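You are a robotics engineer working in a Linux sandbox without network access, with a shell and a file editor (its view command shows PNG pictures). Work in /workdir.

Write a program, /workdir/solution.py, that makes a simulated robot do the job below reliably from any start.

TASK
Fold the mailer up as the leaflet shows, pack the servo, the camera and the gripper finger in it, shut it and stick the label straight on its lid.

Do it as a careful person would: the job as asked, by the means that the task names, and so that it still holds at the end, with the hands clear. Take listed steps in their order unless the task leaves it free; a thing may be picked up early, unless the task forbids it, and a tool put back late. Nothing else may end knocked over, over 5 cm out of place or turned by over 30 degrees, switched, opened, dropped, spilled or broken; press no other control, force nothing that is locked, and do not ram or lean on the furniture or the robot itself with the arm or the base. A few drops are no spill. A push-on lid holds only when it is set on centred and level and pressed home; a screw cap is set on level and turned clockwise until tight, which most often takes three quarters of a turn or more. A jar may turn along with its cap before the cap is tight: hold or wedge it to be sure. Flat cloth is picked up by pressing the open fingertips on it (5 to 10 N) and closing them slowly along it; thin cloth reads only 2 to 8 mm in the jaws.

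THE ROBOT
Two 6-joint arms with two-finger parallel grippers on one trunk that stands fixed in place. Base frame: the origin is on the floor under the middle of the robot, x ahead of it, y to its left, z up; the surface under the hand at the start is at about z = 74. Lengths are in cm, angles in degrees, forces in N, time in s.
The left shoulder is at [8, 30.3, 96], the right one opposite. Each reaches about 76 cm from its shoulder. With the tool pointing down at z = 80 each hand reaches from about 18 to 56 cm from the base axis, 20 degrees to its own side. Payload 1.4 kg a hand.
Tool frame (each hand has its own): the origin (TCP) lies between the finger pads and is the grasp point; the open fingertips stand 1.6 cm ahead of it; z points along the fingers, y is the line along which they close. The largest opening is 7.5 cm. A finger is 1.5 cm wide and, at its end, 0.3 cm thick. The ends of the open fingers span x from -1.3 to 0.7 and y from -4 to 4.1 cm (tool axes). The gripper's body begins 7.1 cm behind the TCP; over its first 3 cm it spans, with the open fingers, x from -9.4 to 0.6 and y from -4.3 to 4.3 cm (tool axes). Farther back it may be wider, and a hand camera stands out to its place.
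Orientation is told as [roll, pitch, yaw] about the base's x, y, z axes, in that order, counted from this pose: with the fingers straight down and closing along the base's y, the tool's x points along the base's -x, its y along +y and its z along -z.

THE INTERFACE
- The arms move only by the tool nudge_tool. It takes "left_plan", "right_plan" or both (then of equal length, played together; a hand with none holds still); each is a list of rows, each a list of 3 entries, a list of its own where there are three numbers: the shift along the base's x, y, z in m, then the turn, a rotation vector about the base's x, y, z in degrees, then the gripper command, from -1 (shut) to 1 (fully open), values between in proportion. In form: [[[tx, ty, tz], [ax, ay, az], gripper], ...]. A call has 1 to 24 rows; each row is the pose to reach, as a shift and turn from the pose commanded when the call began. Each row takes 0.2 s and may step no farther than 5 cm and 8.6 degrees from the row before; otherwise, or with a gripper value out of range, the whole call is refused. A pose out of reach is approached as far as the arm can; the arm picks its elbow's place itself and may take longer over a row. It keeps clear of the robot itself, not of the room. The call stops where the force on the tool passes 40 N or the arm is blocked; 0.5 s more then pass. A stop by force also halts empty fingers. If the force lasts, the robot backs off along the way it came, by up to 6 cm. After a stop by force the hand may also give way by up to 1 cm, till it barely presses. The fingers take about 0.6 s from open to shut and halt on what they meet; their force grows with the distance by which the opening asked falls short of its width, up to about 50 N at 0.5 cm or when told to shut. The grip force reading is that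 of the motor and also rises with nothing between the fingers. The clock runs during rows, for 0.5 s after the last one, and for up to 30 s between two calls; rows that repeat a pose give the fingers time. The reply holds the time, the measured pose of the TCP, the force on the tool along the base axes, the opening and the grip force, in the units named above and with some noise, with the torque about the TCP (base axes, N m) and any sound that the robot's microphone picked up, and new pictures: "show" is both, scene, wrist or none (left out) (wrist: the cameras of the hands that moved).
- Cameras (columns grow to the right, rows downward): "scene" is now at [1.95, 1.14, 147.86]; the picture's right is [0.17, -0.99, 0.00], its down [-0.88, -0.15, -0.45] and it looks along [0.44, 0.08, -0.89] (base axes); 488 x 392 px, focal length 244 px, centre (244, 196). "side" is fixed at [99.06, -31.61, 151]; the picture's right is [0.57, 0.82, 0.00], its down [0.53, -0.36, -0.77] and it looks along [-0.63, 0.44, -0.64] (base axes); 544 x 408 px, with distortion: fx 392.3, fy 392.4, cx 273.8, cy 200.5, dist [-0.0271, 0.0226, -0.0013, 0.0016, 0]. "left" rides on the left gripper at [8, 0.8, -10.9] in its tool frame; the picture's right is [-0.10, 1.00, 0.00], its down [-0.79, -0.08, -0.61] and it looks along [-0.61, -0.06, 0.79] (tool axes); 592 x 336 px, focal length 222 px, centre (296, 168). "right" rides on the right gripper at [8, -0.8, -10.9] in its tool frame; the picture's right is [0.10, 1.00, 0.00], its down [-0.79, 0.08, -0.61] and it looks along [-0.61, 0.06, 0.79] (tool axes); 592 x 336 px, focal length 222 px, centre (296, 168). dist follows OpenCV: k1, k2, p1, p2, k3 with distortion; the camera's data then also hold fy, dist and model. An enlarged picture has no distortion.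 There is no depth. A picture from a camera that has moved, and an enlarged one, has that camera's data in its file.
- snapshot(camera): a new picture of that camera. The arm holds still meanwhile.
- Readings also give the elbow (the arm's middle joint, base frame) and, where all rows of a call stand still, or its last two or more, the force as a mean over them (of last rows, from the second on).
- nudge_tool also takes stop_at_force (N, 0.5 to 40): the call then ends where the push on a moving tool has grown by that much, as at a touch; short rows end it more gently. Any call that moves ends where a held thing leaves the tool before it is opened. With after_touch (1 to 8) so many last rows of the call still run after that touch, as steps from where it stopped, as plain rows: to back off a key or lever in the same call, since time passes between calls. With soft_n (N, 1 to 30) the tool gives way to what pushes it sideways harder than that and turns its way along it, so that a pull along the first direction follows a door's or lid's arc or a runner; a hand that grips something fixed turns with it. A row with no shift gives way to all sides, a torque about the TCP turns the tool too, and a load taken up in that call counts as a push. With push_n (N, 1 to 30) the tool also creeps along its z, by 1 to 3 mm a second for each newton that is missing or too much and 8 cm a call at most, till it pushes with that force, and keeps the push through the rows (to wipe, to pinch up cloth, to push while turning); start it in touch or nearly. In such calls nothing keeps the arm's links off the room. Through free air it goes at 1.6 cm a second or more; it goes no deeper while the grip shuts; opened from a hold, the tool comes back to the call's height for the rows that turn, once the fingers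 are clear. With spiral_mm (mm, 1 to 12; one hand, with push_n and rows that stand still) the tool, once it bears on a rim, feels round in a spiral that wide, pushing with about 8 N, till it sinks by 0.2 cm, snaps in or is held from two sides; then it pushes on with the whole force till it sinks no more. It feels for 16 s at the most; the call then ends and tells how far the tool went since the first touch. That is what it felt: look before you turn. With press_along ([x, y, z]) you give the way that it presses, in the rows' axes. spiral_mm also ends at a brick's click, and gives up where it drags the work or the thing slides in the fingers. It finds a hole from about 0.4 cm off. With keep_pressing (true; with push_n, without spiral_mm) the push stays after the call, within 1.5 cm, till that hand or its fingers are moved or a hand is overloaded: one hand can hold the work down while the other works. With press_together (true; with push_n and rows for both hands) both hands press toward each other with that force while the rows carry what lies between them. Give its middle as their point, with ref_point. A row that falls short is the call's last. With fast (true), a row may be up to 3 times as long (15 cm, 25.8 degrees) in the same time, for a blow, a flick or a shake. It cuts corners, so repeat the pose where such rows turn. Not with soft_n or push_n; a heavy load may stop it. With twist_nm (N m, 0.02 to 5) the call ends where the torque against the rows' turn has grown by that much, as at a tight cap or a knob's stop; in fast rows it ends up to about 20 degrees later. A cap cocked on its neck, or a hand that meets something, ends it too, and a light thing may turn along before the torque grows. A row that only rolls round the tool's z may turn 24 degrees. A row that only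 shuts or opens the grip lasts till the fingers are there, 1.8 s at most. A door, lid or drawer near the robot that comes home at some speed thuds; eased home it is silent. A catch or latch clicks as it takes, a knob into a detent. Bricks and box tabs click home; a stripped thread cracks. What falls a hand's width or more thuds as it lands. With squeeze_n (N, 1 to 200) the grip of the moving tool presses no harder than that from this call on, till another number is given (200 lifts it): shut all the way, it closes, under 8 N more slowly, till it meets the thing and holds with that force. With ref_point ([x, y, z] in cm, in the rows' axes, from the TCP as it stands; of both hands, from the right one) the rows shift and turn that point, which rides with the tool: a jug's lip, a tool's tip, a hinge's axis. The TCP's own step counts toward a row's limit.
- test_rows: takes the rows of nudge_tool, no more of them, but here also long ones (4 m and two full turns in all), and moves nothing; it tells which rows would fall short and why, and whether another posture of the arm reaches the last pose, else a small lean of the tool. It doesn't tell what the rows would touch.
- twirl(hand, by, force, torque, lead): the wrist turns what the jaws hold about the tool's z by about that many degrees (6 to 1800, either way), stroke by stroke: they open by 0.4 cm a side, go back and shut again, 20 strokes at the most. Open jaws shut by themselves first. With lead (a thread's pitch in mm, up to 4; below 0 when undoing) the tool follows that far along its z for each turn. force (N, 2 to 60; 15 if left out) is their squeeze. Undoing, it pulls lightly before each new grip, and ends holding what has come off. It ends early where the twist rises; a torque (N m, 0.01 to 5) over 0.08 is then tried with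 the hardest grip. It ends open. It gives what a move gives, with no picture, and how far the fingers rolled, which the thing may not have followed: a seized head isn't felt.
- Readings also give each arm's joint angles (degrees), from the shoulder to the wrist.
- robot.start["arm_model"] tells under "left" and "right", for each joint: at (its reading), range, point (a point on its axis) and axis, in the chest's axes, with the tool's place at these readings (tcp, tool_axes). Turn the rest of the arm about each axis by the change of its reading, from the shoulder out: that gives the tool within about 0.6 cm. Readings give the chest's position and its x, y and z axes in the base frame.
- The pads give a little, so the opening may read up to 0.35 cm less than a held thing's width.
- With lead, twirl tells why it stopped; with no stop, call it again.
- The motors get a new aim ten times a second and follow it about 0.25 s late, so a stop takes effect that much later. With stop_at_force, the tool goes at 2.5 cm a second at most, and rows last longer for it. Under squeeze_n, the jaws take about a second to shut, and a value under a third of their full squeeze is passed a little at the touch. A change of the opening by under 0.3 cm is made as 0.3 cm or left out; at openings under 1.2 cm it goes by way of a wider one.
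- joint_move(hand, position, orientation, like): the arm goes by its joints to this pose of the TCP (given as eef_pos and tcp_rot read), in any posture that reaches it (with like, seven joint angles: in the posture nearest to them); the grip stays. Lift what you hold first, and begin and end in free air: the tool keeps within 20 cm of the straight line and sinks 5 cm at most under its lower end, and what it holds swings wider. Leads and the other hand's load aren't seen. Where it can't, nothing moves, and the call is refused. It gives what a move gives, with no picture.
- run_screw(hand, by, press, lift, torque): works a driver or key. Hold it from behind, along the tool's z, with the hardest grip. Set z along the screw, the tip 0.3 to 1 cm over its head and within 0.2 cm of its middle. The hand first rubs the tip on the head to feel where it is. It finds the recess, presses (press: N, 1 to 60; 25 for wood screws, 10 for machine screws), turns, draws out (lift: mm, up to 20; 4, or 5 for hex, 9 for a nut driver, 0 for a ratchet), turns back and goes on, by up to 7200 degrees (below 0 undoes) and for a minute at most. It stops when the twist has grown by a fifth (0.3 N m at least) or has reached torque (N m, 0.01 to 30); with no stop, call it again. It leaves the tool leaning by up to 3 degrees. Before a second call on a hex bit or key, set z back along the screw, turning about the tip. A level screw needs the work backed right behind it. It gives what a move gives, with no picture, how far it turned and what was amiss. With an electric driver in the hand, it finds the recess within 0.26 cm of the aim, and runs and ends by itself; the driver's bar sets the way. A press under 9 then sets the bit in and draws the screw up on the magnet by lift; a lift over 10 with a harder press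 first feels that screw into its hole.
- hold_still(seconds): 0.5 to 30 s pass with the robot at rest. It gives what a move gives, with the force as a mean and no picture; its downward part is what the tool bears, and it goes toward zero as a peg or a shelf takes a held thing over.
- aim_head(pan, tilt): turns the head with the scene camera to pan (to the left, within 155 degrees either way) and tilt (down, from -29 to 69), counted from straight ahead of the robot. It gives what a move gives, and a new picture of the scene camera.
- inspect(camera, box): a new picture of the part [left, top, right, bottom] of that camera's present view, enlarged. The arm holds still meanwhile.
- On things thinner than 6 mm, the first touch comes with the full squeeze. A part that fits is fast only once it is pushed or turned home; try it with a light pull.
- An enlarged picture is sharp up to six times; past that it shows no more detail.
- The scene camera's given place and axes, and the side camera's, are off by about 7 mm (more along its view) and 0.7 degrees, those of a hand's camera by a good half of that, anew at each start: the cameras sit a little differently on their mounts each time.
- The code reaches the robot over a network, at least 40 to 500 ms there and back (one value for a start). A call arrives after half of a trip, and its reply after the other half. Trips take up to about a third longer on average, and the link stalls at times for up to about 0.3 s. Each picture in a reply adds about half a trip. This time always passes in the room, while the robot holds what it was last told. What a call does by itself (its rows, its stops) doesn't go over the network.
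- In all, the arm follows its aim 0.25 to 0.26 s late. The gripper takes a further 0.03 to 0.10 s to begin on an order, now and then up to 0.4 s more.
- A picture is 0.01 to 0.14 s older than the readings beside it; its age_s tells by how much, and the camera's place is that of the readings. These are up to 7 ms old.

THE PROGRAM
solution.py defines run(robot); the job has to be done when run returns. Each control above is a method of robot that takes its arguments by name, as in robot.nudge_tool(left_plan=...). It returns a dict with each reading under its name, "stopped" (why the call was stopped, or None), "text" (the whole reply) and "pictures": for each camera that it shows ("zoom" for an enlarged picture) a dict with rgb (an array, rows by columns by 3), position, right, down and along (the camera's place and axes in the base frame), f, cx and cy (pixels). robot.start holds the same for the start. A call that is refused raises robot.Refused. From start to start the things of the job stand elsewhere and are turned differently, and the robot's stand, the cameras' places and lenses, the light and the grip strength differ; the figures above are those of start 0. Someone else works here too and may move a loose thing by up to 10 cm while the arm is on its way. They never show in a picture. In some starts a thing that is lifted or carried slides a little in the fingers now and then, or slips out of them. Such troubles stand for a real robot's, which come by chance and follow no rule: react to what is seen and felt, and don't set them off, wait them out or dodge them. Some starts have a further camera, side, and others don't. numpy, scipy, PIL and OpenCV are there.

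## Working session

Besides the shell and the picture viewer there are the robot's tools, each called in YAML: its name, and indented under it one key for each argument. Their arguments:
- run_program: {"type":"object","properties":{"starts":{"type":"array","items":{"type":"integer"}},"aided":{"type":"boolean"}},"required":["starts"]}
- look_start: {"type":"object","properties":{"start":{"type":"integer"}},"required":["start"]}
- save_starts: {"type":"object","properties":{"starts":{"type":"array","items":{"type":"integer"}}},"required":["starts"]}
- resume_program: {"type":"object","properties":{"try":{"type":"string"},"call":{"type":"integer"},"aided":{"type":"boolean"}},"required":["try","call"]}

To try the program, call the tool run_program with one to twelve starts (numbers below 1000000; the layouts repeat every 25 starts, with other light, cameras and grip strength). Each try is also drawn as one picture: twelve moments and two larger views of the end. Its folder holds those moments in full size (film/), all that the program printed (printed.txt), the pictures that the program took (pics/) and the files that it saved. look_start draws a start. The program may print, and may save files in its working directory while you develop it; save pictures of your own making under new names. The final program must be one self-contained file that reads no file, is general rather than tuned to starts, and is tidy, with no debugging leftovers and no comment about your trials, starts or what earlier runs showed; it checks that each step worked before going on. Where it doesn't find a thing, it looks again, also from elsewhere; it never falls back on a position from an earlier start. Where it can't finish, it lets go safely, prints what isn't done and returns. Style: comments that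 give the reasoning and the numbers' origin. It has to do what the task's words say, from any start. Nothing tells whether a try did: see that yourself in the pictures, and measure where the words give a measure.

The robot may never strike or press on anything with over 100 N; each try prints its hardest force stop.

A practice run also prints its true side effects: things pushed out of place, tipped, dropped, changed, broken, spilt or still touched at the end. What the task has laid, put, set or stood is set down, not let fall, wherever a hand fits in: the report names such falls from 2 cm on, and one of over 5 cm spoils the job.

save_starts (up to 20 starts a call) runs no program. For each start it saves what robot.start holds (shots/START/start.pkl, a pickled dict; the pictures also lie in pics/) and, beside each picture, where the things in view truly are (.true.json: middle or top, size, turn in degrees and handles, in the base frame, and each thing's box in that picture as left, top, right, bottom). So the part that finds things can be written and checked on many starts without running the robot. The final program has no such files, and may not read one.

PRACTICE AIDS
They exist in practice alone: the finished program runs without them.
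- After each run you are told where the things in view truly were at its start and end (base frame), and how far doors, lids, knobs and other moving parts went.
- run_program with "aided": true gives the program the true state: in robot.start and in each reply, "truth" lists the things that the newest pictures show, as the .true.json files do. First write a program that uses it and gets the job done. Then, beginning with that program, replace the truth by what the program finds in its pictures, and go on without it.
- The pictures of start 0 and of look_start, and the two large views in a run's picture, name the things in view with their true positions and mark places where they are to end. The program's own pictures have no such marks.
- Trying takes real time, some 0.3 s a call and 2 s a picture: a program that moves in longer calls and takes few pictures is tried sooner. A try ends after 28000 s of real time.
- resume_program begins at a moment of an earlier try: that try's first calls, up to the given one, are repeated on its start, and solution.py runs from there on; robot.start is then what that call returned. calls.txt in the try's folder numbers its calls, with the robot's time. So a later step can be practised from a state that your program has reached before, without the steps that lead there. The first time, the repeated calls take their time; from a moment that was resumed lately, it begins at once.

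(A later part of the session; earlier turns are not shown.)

```bash
cd /workdir/src; cat p0.py p1.py; sed -n 200,460p p2.py
```

```text
"""Folds a mailer, packs three spares in it, shuts it and labels its lid.

Lengths are in cm, angles in degrees and forces in N. Most poses are given in the mailer's
frame: u to its right, v to its back (toward the lid), z up from the table.
"""
import copy
import itertools
from contextlib import suppress
from functools import partial

import cv2
import numpy as np
from scipy.ndimage import map_coordinates
from scipy.optimize import least_squares
from scipy.spatial.distance import cdist
from scipy.spatial.transform import Rotation

HANDS = ('left', 'right')
SIDE = {'left': -1, 'right': 1}
OTHER = {'left': 'right', 'right': 'left'}
U, V, Z = np.eye(3)
TABLE = 74.0


class Failed(Exception):
    """A step did not work."""


class Stopped(Failed):
    """The robot ended a move early: it was blocked or overloaded."""


class Dropped(Failed):
    """What a hand carried has left its fingers."""


# ---------------------------------------------------------------- geometry

def vec(*values):
    return np.array(values, float)


def norm(v):
    return float(np.linalg.norm(v))


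def unit(v):
    return np.asarray(v, float) / norm(v)


def sin(angle):
    return np.sin(np.radians(angle))


def cos(angle):
    return np.cos(np.radians(angle))


def heading(v):
    return float(np.degrees(np.arctan2(v[1], v[0])))


def wrap(angle, period=360):
    return (angle + period / 2) % period - period / 2


def from_rotvec(v):
    return cv2.Rodrigues(np.radians(np.asarray(v, float)))[0]


def rotvec(R):
    return np.degrees(Rotation.from_matrix(R).as_rotvec())


def turn(axis, angle):
    return from_rotvec(unit(axis) * angle)


def pose(p, R=np.eye(3)):
    T = np.eye(4)
    T[:3, :3], T[:3, 3] = R, p
    return T


def flat(x, y, yaw, z=TABLE):
    return pose([x, y, z], turn(Z, yaw))


def place(T):
    """x, y and yaw of a frame that lies flat."""
    return vec(T[0, 3], T[1, 3], heading(T[:, 0]))


def inv(T):
    return pose(-T[:3, :3].T @ T[:3, 3], T[:3, :3].T)


def apply(T, p):
    return np.asarray(p, float) @ T[:3, :3].T + T[:3, 3]


def about(point, axis, angle):
    R = turn(axis, angle)
    return pose(point - R @ point, R)


def apart(A, B):
    """The distance and the angle between two poses."""
    return norm(A[:3, 3] - B[:3, 3]), norm(rotvec(A[:3, :3] @ B[:3, :3].T))


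def between(A, B, share):
    return pose(A[:3, 3] + share * (B[:3, 3] - A[:3, 3]),
                from_rotvec(share * rotvec(B[:3, :3] @ A[:3, :3].T)) @ A[:3, :3])


def tool(z, x):
    """The tool's axes, given the way that the fingers point and the camera's side."""
    z = unit(z)
    x = unit(x - z * (x @ z))
    return np.c_[x, np.cross(z, x), z]


def lean(hand, out=0, near=0, roll=0):
    """Fingers down, the wrist leaning outward by `out` and toward the robot by `near`.

    At roll 0 the hand's camera is on the robot's side and the jaws close along u;
    at roll 90 the camera is on the outer side and they close along v.
    """
    s = SIDE[hand]
    return turn(U, near) @ turn(V, s * out) @ turn(Z, s * roll) @ tool(-Z, -V)


# ---------------------------------------------------------------- arms

TIP = vec(0, 0, 1.6)    # between the fingertips, in the tool's frame
TCP = vec(0, 0, 0)
# The joints are springs with friction: their stiffness (N m/rad) and how far they trail
# a command (degrees), from how the readings follow the commands.
STIFFNESS = vec(80, 80, 80, 10, 10, 10)
TRAIL = vec(0.21, 0.65, 0.42, 0.3, 0.38, 0.36)
JOINTS = [0, 1, 3, 4, 5, 6]    # the third reading belongs to no joint
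# Each joint keeps this far from its ends, and the elbow from being stretched straight.
RESERVE = np.array([(4, -4), (4, -4), (20, -4), (4, -4), (4, -4), (4, -4)])
MOST_LAG = 7.6    # the robot takes an arm for blocked when a large joint lags by 10 degrees


class Chain:
    """One arm's kinematics, from robot.start['arm_model']."""

    def __init__(self, model, chest):
        self.at = np.array(model['at'])[JOINTS]
        self.range = np.array(model['range'])[JOINTS]
        self.point = np.array(model['point'])[JOINTS] + chest
        self.axis = np.array([unit(model['axis'][i]) for i in JOINTS])
        u, _, vt = np.linalg.svd(np.array(model['tool_axes']).T)
        self.tool = pose(np.array(model['tcp']) + chest, u @ vt)

    def bent(self, offset, base):
        """The same arm with `offset` added to its joints' readings and its foot moved by `base`."""
        chain = copy.copy(self)
        chain.at, chain.tool = self.at - offset, base @ self.tool
        chain.point, chain.axis = apply(base, self.point), self.axis @ base[:3, :3].T
        return chain

    def links(self, q):
        """The tool's pose, and a point on each joint's axis with its direction."""
        T = np.eye(4)
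        points, axes = np.empty((6, 3)), np.empty((6, 3))
        for i in range(6):
            points[i], axes[i] = apply(T, self.point[i]), T[:3, :3] @ self.axis[i]
            R = from_rotvec(self.axis[i] * (q[i] - self.at[i]))
            T = T @ pose(self.point[i] - R @ self.point[i], R)
        return T @ self.tool, points, axes

    def forward(self, q):
        return self.links(q)[0]

    def solve(self, T, q, rounds=40, tip=TCP, lever=15):
        """Damped least squares from q on, with a turn counted as the shift that it gives at `lever`.

        Also tells whether T is reached, to 1 mm.
        """
        low, high = (self.range + RESERVE).T
        q = np.clip(q, low, high)
        for _ in range(rounds):
            now, points, axes = self.links(q)
            swing = cv2.Rodrigues(T[:3, :3] @ now[:3, :3].T)[0].ravel()
            error = np.r_[apply(T, tip) - apply(now, tip), lever * swing]
            J = np.c_[np.cross(axes, apply(now, tip) - points), lever * axes].T
            for _ in range(3):
                step = np.degrees(np.linalg.solve(J.T @ J + 0.5 * np.eye(6), J.T @ error))
                stuck = (q <= low) & (step < 0) | (q >= high) & (step > 0)
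                if not stuck.any():
                    break
                J[:, stuck] = 0
            q = np.clip(q + step * 25 / max(25, np.abs(step).max()), low, high)
            if np.abs(step).max() < 0.02:
                break
        return q, norm(error) < 0.1

    def nearest(self, T, q, tip):
        """Joint angles for T; at the end of its reach the tool leans about `tip` as little as it must."""
        q, reached = self.solve(T, q, tip=tip)
        if not reached:
            q = self.solve(T, q, tip=tip, lever=1.5)[0]
            off, angle = apart(self.forward(q) @ pose(tip), T @ pose(tip))
            if off > 0.3 or angle > 22:
                raise Failed('a pose is out of reach')
        return q


class Aim:
    """Where a tool is truly to be, its opening, and the push that it is to give at `tip`."""

    def __init__(self, T, gap, push=(0, 0, 0), tip=TIP):
        self.T, self.gap, self.push, self.tip = T, gap, np.array(push, float), tip

    def but(self, shift=(0, 0, 0), back=0, gap=None, push=None):
        """The same aim, shifted in the base frame or drawn back along the fingers."""
        return Aim(pose(shift - back * self.T[:3, 2]) @ self.T, self.gap if gap is None else gap,
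                   self.push if push is None else push, self.tip)


def aim(frame, point, R, gap, push=(0, 0, 0), tip=TIP):
    """The aim that puts the tool's point `tip` at `point`, all given in `frame`."""
    return Aim(frame @ pose(np.array(point, float) - R @ tip, R), gap, frame[:3, :3] @ push, tip)


class Arms:
    """Turns true poses and pushes into rows for nudge_tool."""

    def __init__(self, robot):
        self.robot, self.reply = robot, robot.start
        chest = np.array(robot.start['chest position'])
        self.model = {h: Chain(robot.start['arm_model'][h], chest) for h in HANDS}
        self.chain = dict(self.model)                   # the arms as they truly are
        self.trail = {h: np.zeros(6) for h in HANDS}    # -1 to 1: the way each joint last went
        self.bias = {h: np.zeros(3) for h in HANDS}
        self.sent = {h: self.read(h) for h in HANDS}    # the poses last commanded
        self.aim = {h: Aim(self.true(h), self.gap(h)) for h in HANDS}
        self.heard = ''

    def call(self, name, **arguments):
        reply = getattr(self.robot, name)(**arguments)
        if 'left_eef_pos' in reply:
            self.reply = reply
        self.heard += ''.join(t for t in reply['text'].split('\n') if t.startswith('heard'))
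        return reply

    def gap(self, hand):
        return self.reply[hand + '_finger_gap']

    def force(self, hand):
        return np.array(self.reply[hand + '_ft_force'])

    def angles(self, hand):
        return np.array(self.reply[hand + '_joint angles'])[JOINTS]

    def read(self, hand):
        R = Rotation.from_euler('xyz', self.reply[hand + '_tcp_rot'], degrees=True).as_matrix()
        return pose(self.reply[hand + '_eef_pos'], R @ np.diag([-1, 1, -1]))

    def correction(self, hand):
        """Takes a pose that rides on the hand from where it is read to where it truly is."""
        q = self.angles(hand)
        return self.chain[hand].forward(q) @ inv(self.model[hand].forward(q))

    def true(self, hand):
        return self.correction(hand) @ self.read(hand)

    def miss(self, hand):
        """By how much the working point of the tool is off its aim."""
        wanted = self.aim[hand]
        return apply(self.true(hand), wanted.tip) - apply(wanted.T, wanted.tip)

    def restart(self, *hands):
        """A stop leaves the command up to 1.5 cm from where the hand is read; joint_move sets it there."""
        for hand in hands:
            self.sent[hand] = self.read(hand)
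            with suppress(self.robot.Refused):
                self.call('joint_move', hand=hand, position=list(self.reply[hand + '_eef_pos']),
                          orientation=list(self.reply[hand + '_tcp_rot']), like=list(self.reply[hand + '_joint angles']))
            self.aim[hand] = Aim(self.true(hand), self.aim[hand].gap)

    def command(self, hand, wanted, q0, trail):
        """The pose to ask for: ahead of the aim by what the push and the friction take."""
        chain = self.chain[hand]
        q = chain.nearest(pose(self.bias[hand]) @ wanted.T, q0, wanted.tip)
        now, points, axes = chain.links(q)
        torque = np.cross(axes, apply(now, wanted.tip) - points) @ wanted.push / 100
        lag = np.degrees(torque / STIFFNESS)
        lag *= MOST_LAG / max(MOST_LAG, *np.abs(lag[:3]))
        trail = np.clip(trail + (q - q0) / 0.25, -1, 1)
        return self.model[hand].forward(np.clip(q + lag + TRAIL * trail, *(chain.range + RESERVE / 2).T)), q, trail

    def plan(self, paths, step, swing, ramp):
        """Rows (command, aim, trail) by hand; the hands pass their waypoints together."""
        last, trail = dict(self.aim), dict(self.trail)
        q = {h: self.chain[h].solve(last[h].T, self.angles(h), tip=last[h].tip, lever=1.5)[0] for h in paths}
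        rows = {h: [] for h in paths}
        for i in range(max(map(len, paths.values()))):
            goals = {h: path[min(i, len(path) - 1)] for h, path in paths.items()}
            count = 1
            for h, goal in goals.items():
                way = max(np.divide(apart(goal.T, last[h].T), (step, swing)))
                load = norm(goal.push - last[h].push) / ramp
                count = max(count, int(np.ceil(max(load, way + load * (0.3 if way > 1 else 1)) - 1e-6)))
            for h, goal in goals.items():
                for share in np.arange(1, count + 1) / count:
                    mid = Aim(between(last[h].T, goal.T, share), goal.gap,
                              last[h].push + share * (goal.push - last[h].push), goal.tip)
                    asked, q[h], trail[h] = self.command(h, mid, q[h], trail[h])
                    rows[h].append((asked, mid, trail[h]))
                last[h] = goal
        return rows

    def shorten(self, rows):
        """Halves the rows that pass nudge_tool's limits of 5 cm and 8.6 degrees."""
        i = 0
        while i < len(next(iter(rows.values()))):
            before = {h: r[i - 1][0] if i else self.sent[h] for h, r in rows.items()}
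            if any(max(np.divide(apart(r[i][0], before[h]), (4.8, 8.4))) > 1 for h, r in rows.items()):
                for h, r in rows.items():
                    r.insert(i, (between(before[h], r[i][0], 0.5),) + r[i][1:])
            else:
                i += 1

    def row(self, hand, asked, gap):
        sent = self.sent[hand]
        return [((asked[:3, 3] - sent[:3, 3]) / 100).tolist(),
                rotvec(asked[:3, :3] @ sent[:3, :3].T).tolist(), float(np.clip(gap / 3.75 - 1, -1, 1))]

    def go(self, step=3.0, swing=7.0, ramp=2.0, hold=0, trim=0, carrying=False, options=None, **paths):
        """Moves the hands through their aims.

        step, swing and ramp bound the shift, the turn and the change of push from row to row;
        `hold` more rows stand still at the end; `trim` is the share of the present miss
        that is made up for on top of the last call's share.
        """
        paths = {h: p if isinstance(p, list) else [p] for h, p in paths.items()}
        for h in paths:
            self.bias[h] = np.clip(self.bias[h] - trim * self.miss(h), -1.5, 1.5) if trim else np.zeros(3)
        rows = self.plan(paths, step, swing, ramp)
        rows = {h: r + [r[-1]] * hold for h, r in rows.items()}
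        for _ in range(40):
            self.shorten(rows)
            plans = {h + '_plan': [self.row(h, asked, mid.gap) for asked, mid, _ in r[:24]]
                     for h, r in rows.items()}
            reply = self.call('nudge_tool', **plans, **(options or {}))
            stop = reply['stopped'] or ('out of reach' if 'out of reach' in reply['text'] else '')
            if 'held thing left' in stop and not carrying:
                # Card that slides from between the fingers ends a call too: go on from that row.
                rows = {h: r[int(stop.split('row ')[1].split()[0]) - 1:] for h, r in rows.items()}
                count = len(next(iter(rows.values())))
                for h in HANDS:
                    rows.setdefault(h, [(self.sent[h], self.aim[h], self.trail[h])] * count)
                self.restart(*HANDS)
                continue
            if stop:
                self.restart(*(rows if 'out of reach' in stop else HANDS))
                raise (Dropped if 'held thing left' in stop else Stopped)(f'a move ended early: {stop}')
            for h, r in rows.items():
                self.sent[h], self.aim[h], self.trail[h] = r[:24][-1]
            for h in rows:
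                # So far from its command a hand bears 12 N or more, unless the robot has backed it off.
                if apart(self.sent[h], self.read(h))[0] > 7 and norm(self.force(h)) < 6:
                    self.restart(h)
                    raise Stopped(f'the {h} hand was overloaded')
            rows = {h: r[24:] for h, r in rows.items()}
            if not any(rows.values()):
                return reply
        raise Failed('a move was stopped again and again')

    def by_joints(self, hand, goal, like=None):
        """Waypoints that turn all joints evenly, which passes the wrist's straight pose well."""
        chain = self.chain[hand]
        q0 = chain.solve(self.aim[hand].T, self.angles(hand))[0]
        q1 = chain.nearest(goal.T, q0 if like is None else like, goal.tip)
        count = int(np.abs(q1 - q0).max() / 6) + 1
        return [Aim(chain.forward(q0 + (q1 - q0) * i / count), goal.gap, tip=goal.tip)
                for i in range(1, count)] + [goal]

                          np.full(self.shape, self.z)])

    def point(self, pixel):
        return self.low + np.array(pixel) * self.cell

    def pixel(self, point):
        return (np.array(point)[..., :2] - self.low) / self.cell

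    def at(self, image, point):
        pixel = np.clip(self.pixel(point).astype(int), 0, np.array(self.shape[::-1]) - 1)
        return image[pixel[..., 1], pixel[..., 0]]


def stamp(outlines, yaw, cell, half, smear=(0, 0)):
    """Outlines turned by yaw, drawn about the middle of a square of 2 * half + 1 cells."""
    image = np.zeros((2 * half + 1,) * 2, np.uint8)
    for share in np.linspace(0, 1, 1 + int(norm(smear) / cell)):
        for outline in outlines:
            paint(image, (np.array(outline) @ turn(Z, yaw)[:2, :2].T + share * np.array(smear)) / cell + half + 0.5)
    return image.astype(np.float32)


def grown(image, cells):
    return cv2.dilate(image, cv2.getStructuringElement(cv2.MORPH_ELLIPSE, (2 * cells + 1,) * 2))


def overlap(mask, template):
    """At each cell, the share of the template that falls on the mask when centred there."""
    return cv2.filter2D(mask.astype(np.float32), -1, template / template.sum(), borderType=cv2.BORDER_CONSTANT)


def best_match(chart, yaws, score_at):
    """The best score over all cells and yaws, and the frame that has it."""
    best = -np.inf, None
    for yaw in yaws:
        _, score, _, cell = cv2.minMaxLoc(score_at(yaw))
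        if score > best[0]:
            best = score, flat(*chart.point(np.array(cell) + 0.5), yaw)
    return best


def spot_mailer(view, M, folds, turns, reach):
    """The mailer to about a centimetre, within `reach` of M: card in its outline, table around it."""
    outlines = [(apply(inv(M), view.on_level(view.project(apply(T, raised(outline, CARD))), TABLE)))[:, :2]
                for T, outline in zip(folded(M, folds), OUTLINES)]
    chart = Chart(M[:2, 3] - reach - 35, M[:2, 3] + reach + 35, 0.7)
    colour = view.from_above(chart)
    too_far = np.abs(chart.points() - M[:3, 3])[..., :2].max(2) > reach

    def score_at(yaw):
        inside = stamp(outlines, yaw, chart.cell, 60)
        return (overlap(colour['card'], inside) - 2 * overlap(colour['table'], inside)
                + overlap(colour['table'], grown(inside, 3) - inside) - too_far)

    return best_match(chart, place(M)[2] + np.array(turns), score_at)


def likeliest_folds(view, M, folds, loose):
    """Scans the loose creases (name: lowest, highest) for the angles whose outline fits best.

    Where card hides behind card several angles fit alike: then the expected one stays.
    """
    colour = view.colours()
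    area = (norm(view.T[:3, 3] - M[:3, 3]) / view.f) ** 2    # of a pixel, in square cm
    weights = area * (colour['card'].astype(np.float32) - colour['table'])
    expected = [folds.get(name, 0) for name in loose]

    def score(angles):
        covered = np.vdot(view.silhouette(folded(M, {**folds, **dict(zip(loose, angles))})), weights)
        return covered - 0.04 * np.abs(np.subtract(angles, expected)).sum()

    choices = [[angle, *range(low, high + 1, 6)] for angle, (low, high) in zip(expected, loose.values())]
    return {**folds, **dict(zip(loose, max(itertools.product(*choices), key=score)))}


def fit_mailer(view, M, folds, loose=(), reaches=(12, 6, 3, 2.5)):
    """Fits the floor's place, and the creases named in `loose`, to the outline.

    Gives the frame, all creases and the number of outline points that agree to a pixel.
    """
    spread = vec(1.5, 1.5, 5, *[3] * len(loose))

    def state(x):
        bends = {name: folds.get(name, 0) + more for name, more in zip(loose, x[3:])}
        return flat(*(place(M) + x[:3])), {**folds, **bends}

    def errors(x):
        return np.r_[view.edge_errors(edges, folded(*state(x))), x / spread]

    x = np.zeros(len(spread))
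    for reach in reaches:
        edges = view.card_edges(folded(*state(x)), reach)
        x = least_squares(errors, x, loss='cauchy', f_scale=max(0.6, reach / 4), x_scale=spread, max_nfev=12).x
    return *state(x), int((np.abs(errors(x)[:-len(x)]) < 1).sum())


def nudged(x):
    return pose(x[:3], from_rotvec(x[3:]))


def fit_robot(models, scene, shots, touches, M):
    """Fits the arms, the cameras' mounts and the blank to pictures of the flat blank.

    shots holds (hand, joint angles, tool pose as read, opening, view). The open fingertips
    in these pictures tie each hand's camera to its tool. touches holds (hand, joint angles,
    tool pose as read) with the fingertips on the blank. Gives the arms, the mounts, the
    blank and, for each picture, the number of outline points that agree.
    """
    # How far each may be off: six joints, the arm's foot and the camera, for each hand; then
    # the scene camera and the blank. These are the stated errors of readings and mounts.
    spread = vec(*([1.2, 1.2, 1.2, 2.5, 2.5, 4] + [0.7] * 3 + [0.4] * 9) * 2, *[0.7] * 6, 3, 3, 5, 0.05)
    views = [scene] + [shot[-1] for shot in shots]
    unbend = [inv(models[hand].forward(q)) for hand, q, *_ in shots]
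    fingertips = [(hand, q, inv(models[hand].forward(q)) @ read @ pose(TIP)) for hand, q, read in touches]
    tips = []
    for hand, _, read, gap, view in shots:
        for s in (-1, 1):
            apex = apply(read, [0.51, s * (gap / 2 + 0.2), 1.49])    # the corner that the camera sees
            pixel = view.fingertip(view.project(apex, view.given))
            if pixel is not None:
                tips.append((hand, view, apex, pixel))

    def state(x):
        chain, mount = {}, {'scene': nudged(x[36:42])}
        for hand, y in zip(HANDS, x[:36].reshape(2, 18)):
            foot = pose(models[hand].point[0])
            chain[hand], mount[hand] = models[hand].bent(y[:6], foot @ nudged(y[6:12]) @ inv(foot)), nudged(y[12:])
        tools = [chain[hand].forward(q) @ back for (hand, q, *_), back in zip(shots, unbend)]
        cameras = [scene.given @ mount['scene']]
        cameras += [fix @ view.given @ mount[hand] for fix, (hand, *_, view) in zip(tools, shots)]
        return chain, mount, flat(*(place(M) + x[42:45]), TABLE + x[45]), cameras, tools

    def errors(x):
        chain, mount, blank, cameras, tools = state(x)
        frames = folded(blank, {})
        outline = [v.edge_errors(e, frames, T) for v, e, T in zip(views, edges, cameras)]
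        fingers = [1.5 * (view.project(apex, view.given @ mount[hand]) - pixel) for hand, view, apex, pixel in tips]
        # The tool is read to within some millimetres.
        shifts = [apply(fix, shot[2][:3, 3]) - shot[2][:3, 3] for fix, shot in zip(tools, shots)]
        levels = vec(*((chain[hand].forward(q) @ tip)[2, 3] for hand, q, tip in fingertips)) - TABLE - CARD
        # A picture's points err together, so that the known spreads weigh as much as 9 of them.
        return outline + fingers + shifts + [20 * levels, 3 * x / spread]

    x = np.zeros(len(spread))
    for reach in (36, 24, 12, 6, 3):
        blank, cameras = state(x)[2:4]
        for view, T in zip(views, cameras):
            view.T = T
        edges = [view.card_edges(folded(blank, {}), reach) for view in views]
        x = least_squares(lambda y: np.concatenate(errors(y)), x, x_scale=spread, loss='soft_l1',
                          f_scale=max(0.7, reach / 6), max_nfev=8).x
    return *state(x)[:3], [int((np.abs(e) < 2).sum()) for e in errors(x)[:len(views)]]


# ---------------------------------------------------------------- the spares and the label

def disc(x, y, radius):
    return [(x + radius * cos(a), y + radius * sin(a)) for a in range(0, 360, 30)]


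# Each spare lies 1.8 high, with x along its length. All is measured in pictures from above:
# its outline, its colours, the marks on its top, where to grip it (and turned about), its width there.
SPARE_HEIGHT = 1.8
SPARES = {
    'servo': dict(outline=[box(-1.95, 1.95, -2.1, 1.2), box(-2.7, 2.7, 0.2, 0.5), box(0.7, 1.3, 1.2, 2)],
                  colours=('dark', 'yellow'), mark=('yellow', [box(-1.5, 1.5, -2, 0.3)]),
                  grips=((-0.9, -0.45), (-0.8, -0.45)), width=3.3),
    'camera': dict(outline=[box(-3.25, 3.25, -1.55, 1.55)],
                   colours=('silver',), mark=('dark', [disc(-2.05, 0, 0.7), disc(2.05, 0, 0.7)]),
                   grips=((-1.3, 0), (1.3, 0)), width=3.1),
    'gripper finger': dict(outline=[[(-4, -1.2), (4, -1.4), (4, -0.7), (-1.7, 1.45), (-4, 1.45)]],
                           colours=('orange',), mark=('orange', [box(-3.9, -1.7, -1.1, 1.35)]),
                           grips=((-2.85, 0.1), (-2.35, 0.1)), width=2.65)}
SURE, LIKELY = 2.9, 2.2                # scores of spot_spare; a spare in plain sight gets 3.4
LABEL_LEVEL = TABLE + 7.5
LABEL = box(-3, 3, -4, 4)             # its free end, at -y, overhangs the feeder
FEEDER = box(-6, 6, -1.7, 10.2)       # in the label's frame


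def spot_spare(view, name, low, high):
    """A spare's frame and its score, from 0 to about 4: a coarse search, then a fine one."""
    spare = SPARES[name]
    yaws = range(0, 360, 12)
    for cell in (0.3, 0.1):
        chart = Chart(low, high, cell, TABLE + SPARE_HEIGHT)
        colour = view.from_above(chart)
        ground = colour['table'] | colour['card']
        own = np.any([colour[c] for c in spare['colours']], 0)
        # Seen from above at the level of its top, its sides stretch toward the camera.
        camera = view.T[:3, 3] - vec(*(np.add(low, high) / 2), TABLE)
        smear = camera[:2] / camera[2] * SPARE_HEIGHT

        def score_at(yaw):
            half = int(7.5 / cell)
            top, whole = (stamp(spare['outline'], yaw, cell, half, s) for s in ((0, 0), smear))
            return (overlap(own, top) + overlap(colour[spare['mark'][0]], stamp(spare['mark'][1], yaw, cell, half))
                    - overlap(ground, whole) + 2 * overlap(ground, grown(whole, round(0.6 / cell)) - whole))

        score, frame = best_match(chart, yaws, score_at)
        low, high, yaws = frame[:2, 3] - 8, frame[:2, 3] + 8, place(frame)[2] + np.r_[-14:15:2, 166:195:2]
    return score, frame


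def spot_label(view, low, high):
    """The label's frame on its feeder, to half a centimetre, and its score, from 0 to about 2."""
    chart = Chart(low, high, 0.4, LABEL_LEVEL)
    colour = view.from_above(chart)

    def score_at(yaw):
        label, feeder = (stamp([outline], yaw, chart.cell, 32) for outline in (LABEL, FEEDER))
        return overlap(colour['white'], label) + overlap(colour['dark'] | ~colour['white'] & ~colour['table']
                                                         & ~colour['card'] & colour['seen'], feeder * (1 - label))

    score, frame = best_match(chart, range(0, 360, 6), score_at)
    return score, pose([0, 0, LABEL_LEVEL - TABLE]) @ frame


def fit_label(view, frame, rise):
    """Fits a label's frame to its bright edge; its height may be off by about `rise`.

    Also gives the share of its edge that agrees to 1.5 pixels.
    """
    _, point, way = along_edges([np.array(LABEL, float)], 0.3)
    spread = vec(1, 1, 8, rise)

    def state(x):
        return pose(frame[:3, 3] + x[[0, 1, 3]], turn(Z, x[2]) @ frame[:3, :3])

    def errors(x):
        return np.r_[((view.project(apply(state(x), point)) - edge) * normal).sum(1)[clear], x / spread]

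    x = np.zeros(4)
    bright = np.nan_to_num(view.light * np.minimum(view.blue, 1))
    for reach in (0.9, 0.5, 0.3):
        pixel, ahead, outside = (view.project(apply(state(x), point + d))
                                 for d in (0, 0.05 * way, reach * np.cross(way, Z)))
        normal = (ahead - pixel)[:, ::-1] * [-1, 1]
        normal /= np.linalg.norm(normal, axis=1)[:, None]
        steps = np.linspace(-1, 1, 41)
        line = pixel[:, None] + steps[:, None] * (outside - pixel)[:, None]
        profile = np.nan_to_num(view.sample(bright, line))
        fall = np.clip(profile[:, :-1] - profile[:, 1:], 0, None) ** 3
        clear = profile[:, :20].max(1) > 1.25 * profile[:, 20:].min(1)
        edge = ((line[:, 1:] + line[:, :-1]) / 2 * fall[..., None]).sum(1) / (fall.sum(1)[:, None] + 1e-12)
        x = least_squares(errors, x, loss='cauchy', f_scale=4 * reach, x_scale=spread).x
    return state(x), (np.abs(errors(x)[:-4]) < 1.5).sum() / len(point)


def spot_held_label(view, frame):
    """fit_label for a label that may lie 2 cm and 24 degrees from `frame`."""
    inside = raised(list(itertools.product(np.linspace(-2.7, 2.7, 7), np.linspace(-1, 3.7, 6))), 0)

    def whiteness(F):
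        return view.colours(view.project(apply(F, inside)))['silver'].mean()

    guesses = [pose(frame[:3, 3] + u * frame[:3, 0] + v * frame[:3, 1], turn(Z, yaw) @ frame[:3, :3])
               for u, v, yaw in itertools.product(np.linspace(-2, 2, 9), (0, -0.7, 0.7, -1.4), range(-24, 25, 8))]
    guesses.sort(key=lambda F: 0.002 * apart(F, frame)[1] + 0.02 * apart(F, frame)[0] - whiteness(F))
    return max((fit_label(view, F, 0.003) for F in guesses[:3]), key=lambda fit: fit[1])
```

```bash
cd /workdir/src; cat p3.py p4.py
```

```text
# ---------------------------------------------------------------- looking and keeping clear

ROOM = Chart((0, -80), (100, 80), 0.5)
AHEAD = flat(39, 0, -90)     # the mailer's frame when it lies straight before the robot
PLATE = 15.5                 # the robot's own base plate reaches this far ahead, and this high


def hand_points(gap):
    """Points on a hand's fingers, body, camera and wrist, in the tool's frame."""
    points = [(x, s * (gap / 2 + np.interp(z, [-7.1, 1.6], [1.8, 0.3])), z)
              for s in (-1, 1) for z in np.arange(1.6, -7.1, -1)
              for x in np.linspace(np.interp(z, [-4.5, -3.4, 1.6], [-9.4, -5, -0.6]), 0.65, 5)]
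    points += itertools.product(np.linspace(-9.4, 0.6, 5), (-4.3, 0, 4.3), (-7.1, -10.1))
    points += itertools.product((6.3, 10.3), (-2.9, 2.9), (-10.5, -14.5))
    points += itertools.product((-7.9, -0.9), (-3.5, 3.5), (-15, -20))
    return np.array(points)


def footprint(frame, outlines, margin=0):
    """The cells of ROOM under outlines that are given in `frame`."""
    image = np.zeros(ROOM.shape, np.uint8)
    for outline in outlines:
        paint(image, ROOM.pixel(apply(frame, raised(outline, 0))))
    return grown(image, round(margin / ROOM.cell)) > 0


class Bench:
    """The robot at its table: where things are, and where a hand may go."""

    def __init__(self, robot):
        self.arms = Arms(robot)
        self.mount = {camera: np.eye(4) for camera in HANDS + ('scene',)}
        self.overview = None             # the scene camera's last whole picture
        self.M, self.folds = None, {}    # the mailer's frame and how far its creases are bent
        self.spares = {}                 # the frames of the spares
        self.label = None                # the label's frame on its feeder
        self.edge = None                 # x of the table's front edge
        self.fixtures = np.zeros(ROOM.shape)

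    def at(self, *arguments, **more):
        return aim(self.M, *arguments, **more)

    def go(self, **paths):
        return self.arms.go(**paths)

    def both(self, make, waypoints, **how):
        waypoints = list(waypoints)
        return self.go(**{h: [make(h, *w) for w in waypoints] for h in HANDS}, **how)

    def park(self, *hands, gap=0):
        """Out of the scene camera's sight of the table."""
        self.go(**{h: aim(AHEAD, [SIDE[h] * 38, -14, 26], lean(h, 0, 8, 10), gap) for h in hands or HANDS},
                step=4.5, swing=8)

    def view(self, camera, picture):
        view = View(picture)
        view.T = view.given @ self.mount[camera]
        if camera in HANDS:
            view.T = self.arms.correction(camera) @ view.T
        return view

    def snap(self, camera):
        return self.view(camera, self.arms.call('snapshot', camera=camera)['pictures'][camera])

    def turn_head(self, pan, tilt):
        self.overview = self.view('scene', self.arms.call('aim_head', pan=pan, tilt=tilt)['pictures']['scene'])

    def zoom(self, points, margin):
        """An enlarged picture of the scene camera with `margin` cm around these points."""
        view, points = self.overview, np.atleast_2d(points)
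        pixels = view.project(points, view.given @ self.mount['scene'])
        size = np.array(view.red.shape[::-1])
        spare = margin * view.f / norm(points.mean(0) - view.T[:3, 3])
        low, high = pixels.min(0) - spare, pixels.max(0) + spare
        span = size * np.clip(((high - low) / size).max(), 1 / 6, 1)
        corner = np.clip((low + high - span) / 2, 0, size - span)
        box_in_view = np.r_[corner, corner + span].astype(int).tolist()
        return self.view('scene', self.arms.call('inspect', camera='scene', box=box_in_view)['pictures']['zoom'])

    def mailer_view(self):
        return self.zoom(carried(folded(self.M, self.folds), EDGE_PANEL, EDGE_POINT), 7)

    def look(self, loose=None):
        """Measures the mailer's place and the creases in `loose` (name: lowest, highest angle).

        Tells whether the mailer lies elsewhere than was thought.
        """
        loose = loose or {}
        view = self.mailer_view()
        seeds = [self.M]
        for reach in (13, 30):
            score, rough = spot_mailer(view, self.M, self.folds, range(-32, 33, 4), reach)
            if score > 0.5 and max(np.divide(apart(rough, self.M), (1.2, 5))) > 1:
                seeds.append(rough)
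            fits = [fit_mailer(view, M, likeliest_folds(view, M, self.folds, loose), loose) for M in seeds]
            M, folds, count = max(fits, key=lambda fit: fit[2])
            if count >= 30:
                moved = max(np.divide(apart(M, self.M), (0.7, 3))) > 1
                self.M, self.folds = M, folds
                return moved
            view = self.snap('scene')
        raise Failed('the mailer is not where it was')

    def approach(self, make, loose=None, **how):
        """Goes to the hovering aims that `make` gives, and follows if the mailer was moved meanwhile."""
        for _ in range(3):
            self.go(**make(), **how)
            if not self.look(loose):
                return

    def find_blank(self):
        """Looks for the flat blank, turning the head if it is not in plain sight."""
        for pan, tilt in ((0, 62), (-20, 58), (20, 58)):
            self.turn_head(pan, tilt)
            score, self.M = spot_mailer(self.overview, flat(45, 0, 0), {}, range(0, 360, 4), 35)
            if score > 1:
                view = self.mailer_view()
                self.M, _, count = fit_mailer(view, self.M, {}, reaches=(16, 8, 4, 2.5))
                if count >= 40:
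                    return view
        raise Failed('the mailer is not to be seen')

    def calibrate(self, station=None, touches=()):
        """Learns where hands and cameras truly are from pictures of the flat blank, taken around `station`."""
        # Five poses near those of the work that differ in every joint: u, v, z, out, near, roll.
        poses = ((20, -6, 16, 0, 0, 25), (18, 0, 13, 14, 0, 90), (23, 6, 19, -8, 15, 105),
                 (15, -3, 14, 25, 28, 35), (23, 0, 20, -8, 0, 60))
        self.park(gap=7.5)
        self.find_blank()
        if station is None:
            # The hands keep to the blank's side of the table, but clear of the leaflet and the feeder.
            station = flat(39, np.clip(self.M[1, 3], -4, 4), -90)
        shots = []
        for u, v, z, *attitude in poses:
            reply = self.go(**{h: aim(station, [SIDE[h] * u, v, z], lean(h, *attitude), 7.5) for h in HANDS},
                            step=4.5, swing=8, hold=1, options=dict(show='wrist'))
            shots += [(h, self.arms.angles(h), self.arms.read(h), self.arms.gap(h), View(reply['pictures'][h]))
                      for h in HANDS]
        before = self.M
        self.park()
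        scene = self.find_blank()
        if max(np.divide(apart(before, self.M), (0.4, 1.5))) > 1:
            raise Failed('the mailer was moved while the cameras measured it')
        chains, mount, M, counts = fit_robot(self.arms.model, scene, shots, touches, self.M)
        if min(sum(counts[1::2]), sum(counts[2::2])) < 150:
            raise Failed('the hands\' cameras do not agree on the mailer\'s outline')
        self.arms.chain, self.mount, self.M = chains, mount, flat(*place(M))
        self.overview.T = self.overview.given @ mount['scene']
        for h in HANDS:
            self.arms.aim[h] = Aim(self.arms.true(h), 0)

    def find_spare(self, name, around=None):
        """Looks for a spare with the scene camera, then with the left hand's from several places."""
        areas = [(around - 14, around + 14)] if around is not None else []
        areas += [(vec(16, y - 32), vec(68, y + 32)) for y in (31, -10)]
        found = []
        for low, high in areas:
            corners = raised(box(low[0], high[0], low[1], high[1]), TABLE)
            found.append(spot_spare(self.zoom(corners, 0), name, low, high))
            if found[-1][0] > SURE:
                break
        guess = place(max(found, key=lambda f: f[0])[1])
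        # Up to x = 44 the hand stays clear of the leaflet.
        for x, y in ((np.clip(guess[0] - 3, 22, 44), guess[1]), (34, 42), (34, 15), (30, -5)):
            if max(score for score, _ in found) > SURE:
                break
            above = aim(flat(x, y, -90), [0, 0, 16], lean('left'), 7.5)
            if self.fits('left', [above], self.heights(2, ())):
                self.go(left=above, step=4.5, swing=8, hold=1)
                found.append(spot_spare(self.snap('left'), name, (14, y - 25), (68, y + 25)))
                self.park('left')
        score, frame = max(found, key=lambda f: f[0])
        if score < LIKELY:
            raise Failed(f'the {name} is not to be seen')
        self.spares[name] = frame

    def find_label(self):
        """Looks for the label on its feeder, and then again with the head turned toward it."""
        for pan in (0, -15, -30):
            if pan:
                self.park('right')
                self.turn_head(pan, 62)
            score, frame = spot_label(self.snap('scene'), (15, -70), (80, 20))
            frame, share = fit_label(self.zoom(frame[:3, 3], 10), frame, 0.003)
            if pan:
                self.turn_head(0, 62)
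            if score > 1.3 and share > 0.5:
                self.label = frame
                return
        raise Failed('the label is not to be seen')

    def survey(self):
        """Finds the spares, the label, the table's front edge and all that stands fixed on it."""
        view = self.overview
        colour = view.from_above(ROOM)
        table = cv2.morphologyEx(colour['table'].astype(np.uint8), cv2.MORPH_OPEN, np.ones((5, 5)))
        self.edge = np.percentile([row.argmax() for row in table if row.any()], 30) * ROOM.cell
        other = ~colour['table'] & ~footprint(self.M, OUTLINES, 1.5)
        self.find_label()
        for name in SPARES:
            self.find_spare(name)
            other &= ~footprint(self.spares[name], [disc(0, 0, 6.5)])
        feeder = np.vstack([apply(self.label, raised(FEEDER, z)) for z in (0, TABLE - LABEL_LEVEL)])
        for points in [feeder] + [apply(self.arms.true(h), hand_points(0)) for h in HANDS]:
            hidden = view.on_level(view.project(points), TABLE)[:, :2].astype(np.float32)
            other &= ~footprint(np.eye(4), [cv2.convexHull(hidden)[:, 0]], 2.5)
        self.raise_fixtures(cv2.morphologyEx(other.astype(np.uint8), cv2.MORPH_OPEN, np.ones((7, 7))))

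    def raise_fixtures(self, solid):
        """Takes all that is not table to rise from its near edge as the leaflet does, by 1.35 in 1."""
        for i in range(1, ROOM.shape[1]):
            self.fixtures[:, i] = solid[:, i] * (self.fixtures[:, i - 1] + 1.35 * ROOM.cell)
        self.fixtures[:, :int((self.edge + 2) / ROOM.cell)] = 0
        self.fixtures[:, :int(PLATE / ROOM.cell)] = PLATE

    def heights(self, margin, spares=SPARES, mailer=True, slack=0):
        """How high things stand over each cell of ROOM: each widened by `margin`, the fixtures lowered by `slack`."""
        heights = np.maximum(self.fixtures - slack, (LABEL_LEVEL - TABLE) * footprint(self.label, [FEEDER, LABEL]))
        for name in spares:
            heights = np.maximum(heights, SPARE_HEIGHT * footprint(self.spares[name], SPARES[name]['outline']))
        for T, outline in zip(folded(self.M, self.folds), OUTLINES) if mailer else ():
            top = apply(T, raised(outline, 0))[:, 2].max() - TABLE
            if top > 1:
                heights = np.maximum(heights, top * footprint(T, [outline]))
        return grown(heights, round(margin / ROOM.cell))

    def from_shoulder(self, hand, point):
        return point[:2] - self.arms.chain[hand].point[0, :2]

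    def reaches(self, hand, goal):
        """Whether the arm gets there from its usual posture with 6 degrees left in each joint."""
        chain = self.arms.chain[hand]
        start = aim(AHEAD, [SIDE[hand] * 22, 0, 10], lean(hand, 0, 10), 0).T
        q = chain.at
        for share in (0, 0.35, 0.7, 1):
            q, reached = chain.solve(between(start, goal.T, share), q, 25 if share == 1 else 5)
        return reached and np.abs(q[:, None] - chain.range).min() > 6

    def fits(self, hand, goals, heights):
        """Whether the hand is clear of all things at these aims, and reaches them."""
        for goal in goals:
            points = apply(goal.T, hand_points(goal.gap))
            under = ROOM.at(heights, points)
            if (points[:, 2] - TABLE < np.where(under > 0, under + 0.3, -0.3)).any():
                return False
        return all(self.reaches(hand, goal) for goal in goals)


# ---------------------------------------------------------------- handling the spares

# Where each spare is packed: its u, and the ways to hold it as (turned about, lean, v of the
# fingertips). With these leans the wide side of the fingers just passes the back wall and
# their straight side the front wall, and each spare stays 2 cm clear of the tuck flap's way.
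# At the steepest lean the gripper's body sinks below the side walls, so that spare goes in the middle.
BERTHS = {'servo': (-4.8, [(0, 22, -1.2), (180, 29, -0.1), (0, 29, -0.2), (0, 16, -2), (180, 36, 1.4)]),
          'camera': (5, [(about_face, n, v) for n, v in ((22, -1.2), (29, -0.2), (16, -2)) for about_face in (0, 180)]),
          'gripper finger': (0.2, [(0, 20, -1.6), (0, 15, -2), (180, 43, 3)])}
OVER_WALL = 11       # the walls are 7.1 high, and a spare that tips in the fingers hangs 3.5 lower
GRIP_LEVEL = 0.25    # of the fingertips' lower corners over what the spare lies on


def grip_frame(name, frame, about_face):
    """A frame at the place to grip a spare, with v along its length."""
    return frame @ flat(*SPARES[name]['grips'][about_face // 180], about_face - 90, 0)


def over(frame, near, gap, z=0, v=0, push=0):
    """The left hand z above the grip at `frame`."""
    return aim(frame, [0, v, GRIP_LEVEL + 0.6 * abs(sin(near)) + z], lean('left', 0, near), gap, [0, 0, -push])


class Carrier(Bench):
    """Takes up spares with the left hand and sets them down."""

    held = None    # the spare in the left hand: its name, where it was gripped and the hand's lean

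    def grips(self, name, frame, ways, slack=0):
        """Those of the ways (turned about, lean, ...) in which the hand gets at a spare at `frame`."""
        heights = self.heights(0.5, set(self.spares) - {name}, slack=slack)
        gap = SPARES[name]['width'] + 3.2
        for way in ways:
            G = grip_frame(name, frame, way[0])
            if self.fits('left', [over(G, way[1], gap), over(G, way[1], gap, 7)], heights):
                yield way

    def packing_grip(self, name, frame):
        return next(self.grips(name, frame, BERTHS[name][1]), None)

    def take(self, name, way, wary=True):
        """Grips a spare and lifts it 3.5 cm; False if it lies elsewhere than was thought."""
        about_face, near = way[:2]
        first, width = self.spares[name], SPARES[name]['width']

        def hover(z, gap=width + 3.2):
            return over(grip_frame(name, self.spares[name], about_face), near, gap, z)

        def still_there():
            was = self.spares[name]
            score, seen = spot_spare(self.snap('left'), name, was[:2, 3] - 9, was[:2, 3] + 9)
            if score > SURE and apart(seen, was)[0] < 2:
                # The hand's own camera tells the place better, but it sees the spare's length foreshortened.
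                along, across, _ = apply(inv(first), seen[:3, 3])
                self.spares[name] = first @ pose([along / 2, across, 0])
            return not wary or score > 1.5 and apart(seen, was)[0] < 2

        self.go(left=[hover(13), hover(7)], step=4.5, swing=8, hold=1)
        if still_there():
            self.go(left=hover(2.8), hold=1)
            if still_there():
                self.go(left=hover(0), step=0.6, trim=0.8)
                self.go(left=hover(0, 0), hold=5, trim=0.3, options=dict(squeeze_n=30))
                if 1.2 < self.arms.gap('left') < width + 1:
                    self.held = name, grip_frame(name, self.spares[name], about_face), near
                    self.carry(hover(3.5, 0), step=1.5)
                    return True
                self.go(left=hover(0), hold=2, options=dict(squeeze_n=200))
        self.go(left=hover(13))
        self.park('left')
        self.find_spare(name, first[:2, 3])
        return wary and apart(first, self.spares[name])[0] < 1 and self.take(name, way, wary=False)

    def carry(self, path, **how):
        self.go(left=path, carrying=True, **how)
        if self.arms.gap('left') < 1.2:
            raise Dropped(f'the {self.held[0]} slipped out')

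    def set_down(self, G, near):
        """Lowers what is held till it bears on the ground, lets go and rises."""
        self.carry(over(G, near, 0, 1.5), step=2)
        self.carry(over(G, near, 0, 0, push=3), step=0.5, trim=0.8, hold=1)
        gap = self.arms.gap('left') + 1.1
        self.go(left=over(G, near, gap), hold=2, trim=0.01, options=dict(squeeze_n=200))
        self.held = None
        self.go(left=over(G, near, gap, 3), step=1.5)
        return gap

    def put_back(self):
        """Returns a spare that is still in the hand to where it was taken."""
        if self.held and self.arms.gap('left') > 1.2:
            _, G, near = self.held
            now = self.arms.aim['left']
            level = max(3.5, OVER_WALL * (norm(now.T[:2, 3] - self.M[:2, 3]) < 15))
            self.carry([now.but(max(0, TABLE + 2 + level - now.T[2, 3]) * Z), over(G, near, 0, level)])
            self.set_down(G, near)
        self.held = None

    def set_aside(self, name, keep_out):
        """Moves a spare to the nearest free place outside `keep_out` where it can be taken for packing."""
        taken = (self.heights(1.5, set(self.spares) - {name}) > 0) | keep_out | footprint(self.M, OUTLINES, 2)
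        others = [frame[:3, 3] for other, frame in self.spares.items() if other != name]
        # Beyond y = 22 the hand stays clear of the wings of the upright lid.
        spots = [flat(x, y, yaw) for x in np.arange(max(self.edge + 6, 29), 60, 2) for y in range(22, 62, 2)
                 for yaw in (0, 30, -30) if min(norm(vec(x, y, TABLE) - p) for p in others) > 8]
        spots = [F for F in spots if not (taken & footprint(F, SPARES[name]['outline'], 0.5)).any()]
        spots.sort(key=lambda F: apart(F, self.spares[name])[0] + 0.2 * abs(place(F)[2]) + 0.5 * abs(F[0, 3] - 42))
        ways = [(about_face, near) for near in (20, 8, -5, 33, -17, -27, 41) for about_face in (0, 180)]
        # Where a spare lies hard by the leaflet, the fingers may brush that.
        for way in itertools.chain(*(self.grips(name, self.spares[name], ways, slack) for slack in (0, 2, 4))):
            for spot in spots[:60]:
                spot = spot @ flat(0, 0, way[0], 0)
                if any(self.grips(name, spot, [way])) and self.packing_grip(name, spot):
                    if self.take(name, way):
                        G = grip_frame(name, spot, way[0])
                        self.carry(over(G, way[1], 0, 3.5), swing=8)
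                        gap = self.set_down(G, way[1])
                        self.spares[name] = spot
                        self.go(left=over(G, way[1], gap, 12), step=4.5)
                    return
        raise Failed(f'there is no way to move the {name} aside')


# ---------------------------------------------------------------- laying the blank straight

HUB = vec(0, 4.5, 0)    # the blank needs the least room when it turns about this point


class Dragger(Carrier):
    """Slides the flat blank under two pressing fingertips to where both hands can fold it."""

    work = fold_place = None

    def choose_work_place(self):
        """Straight before the robot, as far aside as the feeder and the leaflet demand.

        The finger that lifts the front wall needs 16 cm of table before the floor's middle;
        once that wall is up, 9.2 cm do. The hands reach 31 cm to each side.
        """
        blocked = self.heights(0.5, (), mailer=False) > 0

        def best(x):
            # The farther away the blank lies, the more the left hand, which holds it, needs it on its side.
            liked = np.clip(self.M[1, 3], -2 + 0.8 * max(0, x - 40), 2 + 0.4 * max(0, x - 40))

            def cost(W):
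                room = footprint(W, OUTLINES + [box(-31, 31, -2, 10), box(-27.5, 27.5, -14, 10)])
                return (room & blocked)[:, int(self.edge / ROOM.cell):].sum() + abs(W[1, 3] - liked)

            return min((flat(x, y, -90) for y in range(-4, 12)), key=cost)

        self.work, self.fold_place = best(max(40, self.edge + 16)), best(max(38.5, self.edge + 9.2))

    def route(self):
        """Frames from the blank to the work place, by the detour that passes things best."""
        blocked = self.heights(1.5, (), mailer=False) > 0
        spares = [footprint(frame, SPARES[name]['outline'], 1.5) for name, frame in self.spares.items()]
        start, end = apply(self.M, HUB), apply(self.work, HUB)
        twist = wrap(place(self.work)[2] - place(self.M)[2])
        routes = []
        for angle in (twist, twist - 360 * np.sign(twist)) if abs(twist) > 110 else (twist,):
            for detour in itertools.product(range(-9, 10, 3), range(-15, 16, 3), [0]):
                count = int(max(abs(angle) / 5, (norm(end - start) + 2 * norm(detour)) / 2, 2))
                frames = []
                for share in np.linspace(0, 1, count + 1):
                    hub = start + share * (end - start) + np.array(detour) * min(1, 4 * share, 4 - 4 * share)
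                    frames.append(flat(*hub[:2], place(self.M)[2] + share * angle) @ pose(-HUB))
                points = np.vstack([apply(F, EDGE_POINT[::2]) for F in frames[1:]])
                hubs = np.array([apply(F, HUB)[0] for F in frames])
                # The hub must stay well on the table and within the hands' reach.
                stray = np.clip(self.edge + 12 - hubs, 0, None).max() + np.clip(hubs - 54, 0, None).max()
                cost = (3 * ROOM.at(blocked, points).sum() + 12 * sum(ROOM.at(s, points).any() for s in spares)
                        + 20 * stray + 1.5 * norm(detour) + abs(angle) / 6)
                routes.append((cost, frames))
        return min(routes, key=lambda route: route[0])[1]

    def pressing(self, hand, frame, point, z=0, push=(0, 0, 0)):
        """Shut fingertips on a point of the blank, leaning toward the shoulder as the distance asks."""
        spot = apply(frame, point)
        away = self.from_shoulder(hand, spot)
        radial = flat(*spot[:2], heading(away) - 90)
        tilt = np.clip(12 + 2.4 * (norm(away) - 46), 12, 39)
        return aim(radial, [0, 0, CARD + z], lean(hand, 0, tilt), 0, radial[:3, :3].T @ push)

    def holds(self, frames, heights):
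        """Two points on the card, far apart, that the hands can follow through these frames."""
        middle = frames[len(frames) // 2]
        card = grown((~footprint(middle, OUTLINES, 0.5)).astype(np.uint8), 4) == 0
        hub = apply(middle, HUB)
        options = itertools.product((0, 4, 8), (13, 11, 9.5), (0, 20, -20, 40, -40))
        for pull, half, slant in sorted(options, key=lambda o: o[0] - 2 * o[1] + abs(o[2]) / 8):
            centre = hub + pull * unit(vec(36, 0, TABLE) - hub + 1e-3 * U)
            spots = {h: centre + SIDE[h] * half * vec(sin(slant), -cos(slant), 0) for h in HANDS}
            points = {h: apply(inv(middle), spot) for h, spot in spots.items()}
            goals = {h: [self.pressing(h, F, points[h]) for F in (frames[0], middle, frames[-1])] for h in HANDS}
            gaps = [cdist(apply(a.T, hand_points(0)), apply(b.T, hand_points(0))).min() for a, b in zip(*goals.values())]
            if (all(ROOM.at(card, spot) for spot in spots.values()) and min(gaps) > 4
                    and all(goal.T[0, 3] > self.edge + 2 for h in HANDS for goal in goals[h])
                    and all(self.fits(h, goals[h], heights) for h in HANDS)):
                return points
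        return None

    def stroke(self, route):
        """Drags the blank along the route, by up to 70 degrees."""
        heights = self.heights(1, mailer=False)
        count = max(i for i in range(len(route)) if abs(wrap(place(route[1])[2] - place(route[0])[2])) * i <= 70)
        while (points := self.holds(route[:count + 1], heights)) is None:
            count = int(count * 0.7)
            if not count:
                raise Failed('the hands find no hold on the blank')
        self.go(**{h: [self.pressing(h, self.M, points[h], z) for z in (13, 3)] for h in HANDS}, step=4.5, swing=8)
        before = self.M
        if not (self.look() and apart(before, self.M)[0] > 2):
            # 4 N on each finger grip the card; its drag on the table is about 0.6 of that.
            self.go(**{h: self.pressing(h, route[0], points[h], 0, -4 * Z) for h in HANDS}, step=0.8)
            paths = {h: [self.pressing(h, F, p, 0, 2.4 * unit(apply(F, p) - apply(last, p) + 1e-6) - 4 * Z)
                         for last, F in zip(route, route[1:count + 1])] for h, p in points.items()}
            self.go(**paths, step=2.4, ramp=5, hold=1)
            self.M = route[count]
        self.go(**{h: [self.pressing(h, self.M, points[h], z) for z in (0.3, 11)] for h in HANDS}, step=4, ramp=5)

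    def lay_straight(self):
        self.choose_work_place()
        zone = np.any([footprint(F, OUTLINES + [box(-29, 29, -2, 4)], 1.5) for F in (self.work, self.fold_place)], 0)
        for _ in range(14):
            # What is left then is made up when both hands hold the blank by its inner walls.
            there = max(np.divide(apart(self.M, self.work), (3, 8))) < 1
            route = [self.M] if there else self.route()
            swept = np.any([zone] + [footprint(F, OUTLINES, 1) for F in route], 0)
            in_way = [n for n, F in self.spares.items() if (footprint(F, SPARES[n]['outline']) & swept).any()]
            if in_way:
                self.set_aside(max(in_way, key=lambda n: self.spares[n][1, 3]), swept)
            elif there:
                return
            else:
                self.stroke(route)
                self.look()
        raise Failed('the blank does not come to the work place')

    def calibrate_in_place(self):
        """Measures anew where the work is done; touching the blank tells the hands' height best."""
        def finger(hand, u, v, z, push=0):
            return self.at([SIDE[hand] * u, v, CARD + z], lean(hand, 8), 0, [0, 0, -push])

        touches = []
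        self.approach(lambda: {h: finger(h, 21, 0, 12) for h in HANDS}, step=4.5, swing=8)
        for spot in ((21, 0), (12.5, 1), (12, -7.5)):
            self.both(finger, [(*spot, 3), (*spot, 1.3)], step=4)
            self.both(finger, [(*spot, 0), (*spot, 0, 5)], step=0.5, hold=1)
            touches += [(h, self.arms.angles(h), self.arms.read(h)) for h in HANDS]
            self.both(finger, [(*spot, 0.3), (*spot, 3)], ramp=5)
        self.both(finger, [(16, -6, 13)], step=4.5)
        self.calibrate(self.work, touches)
```

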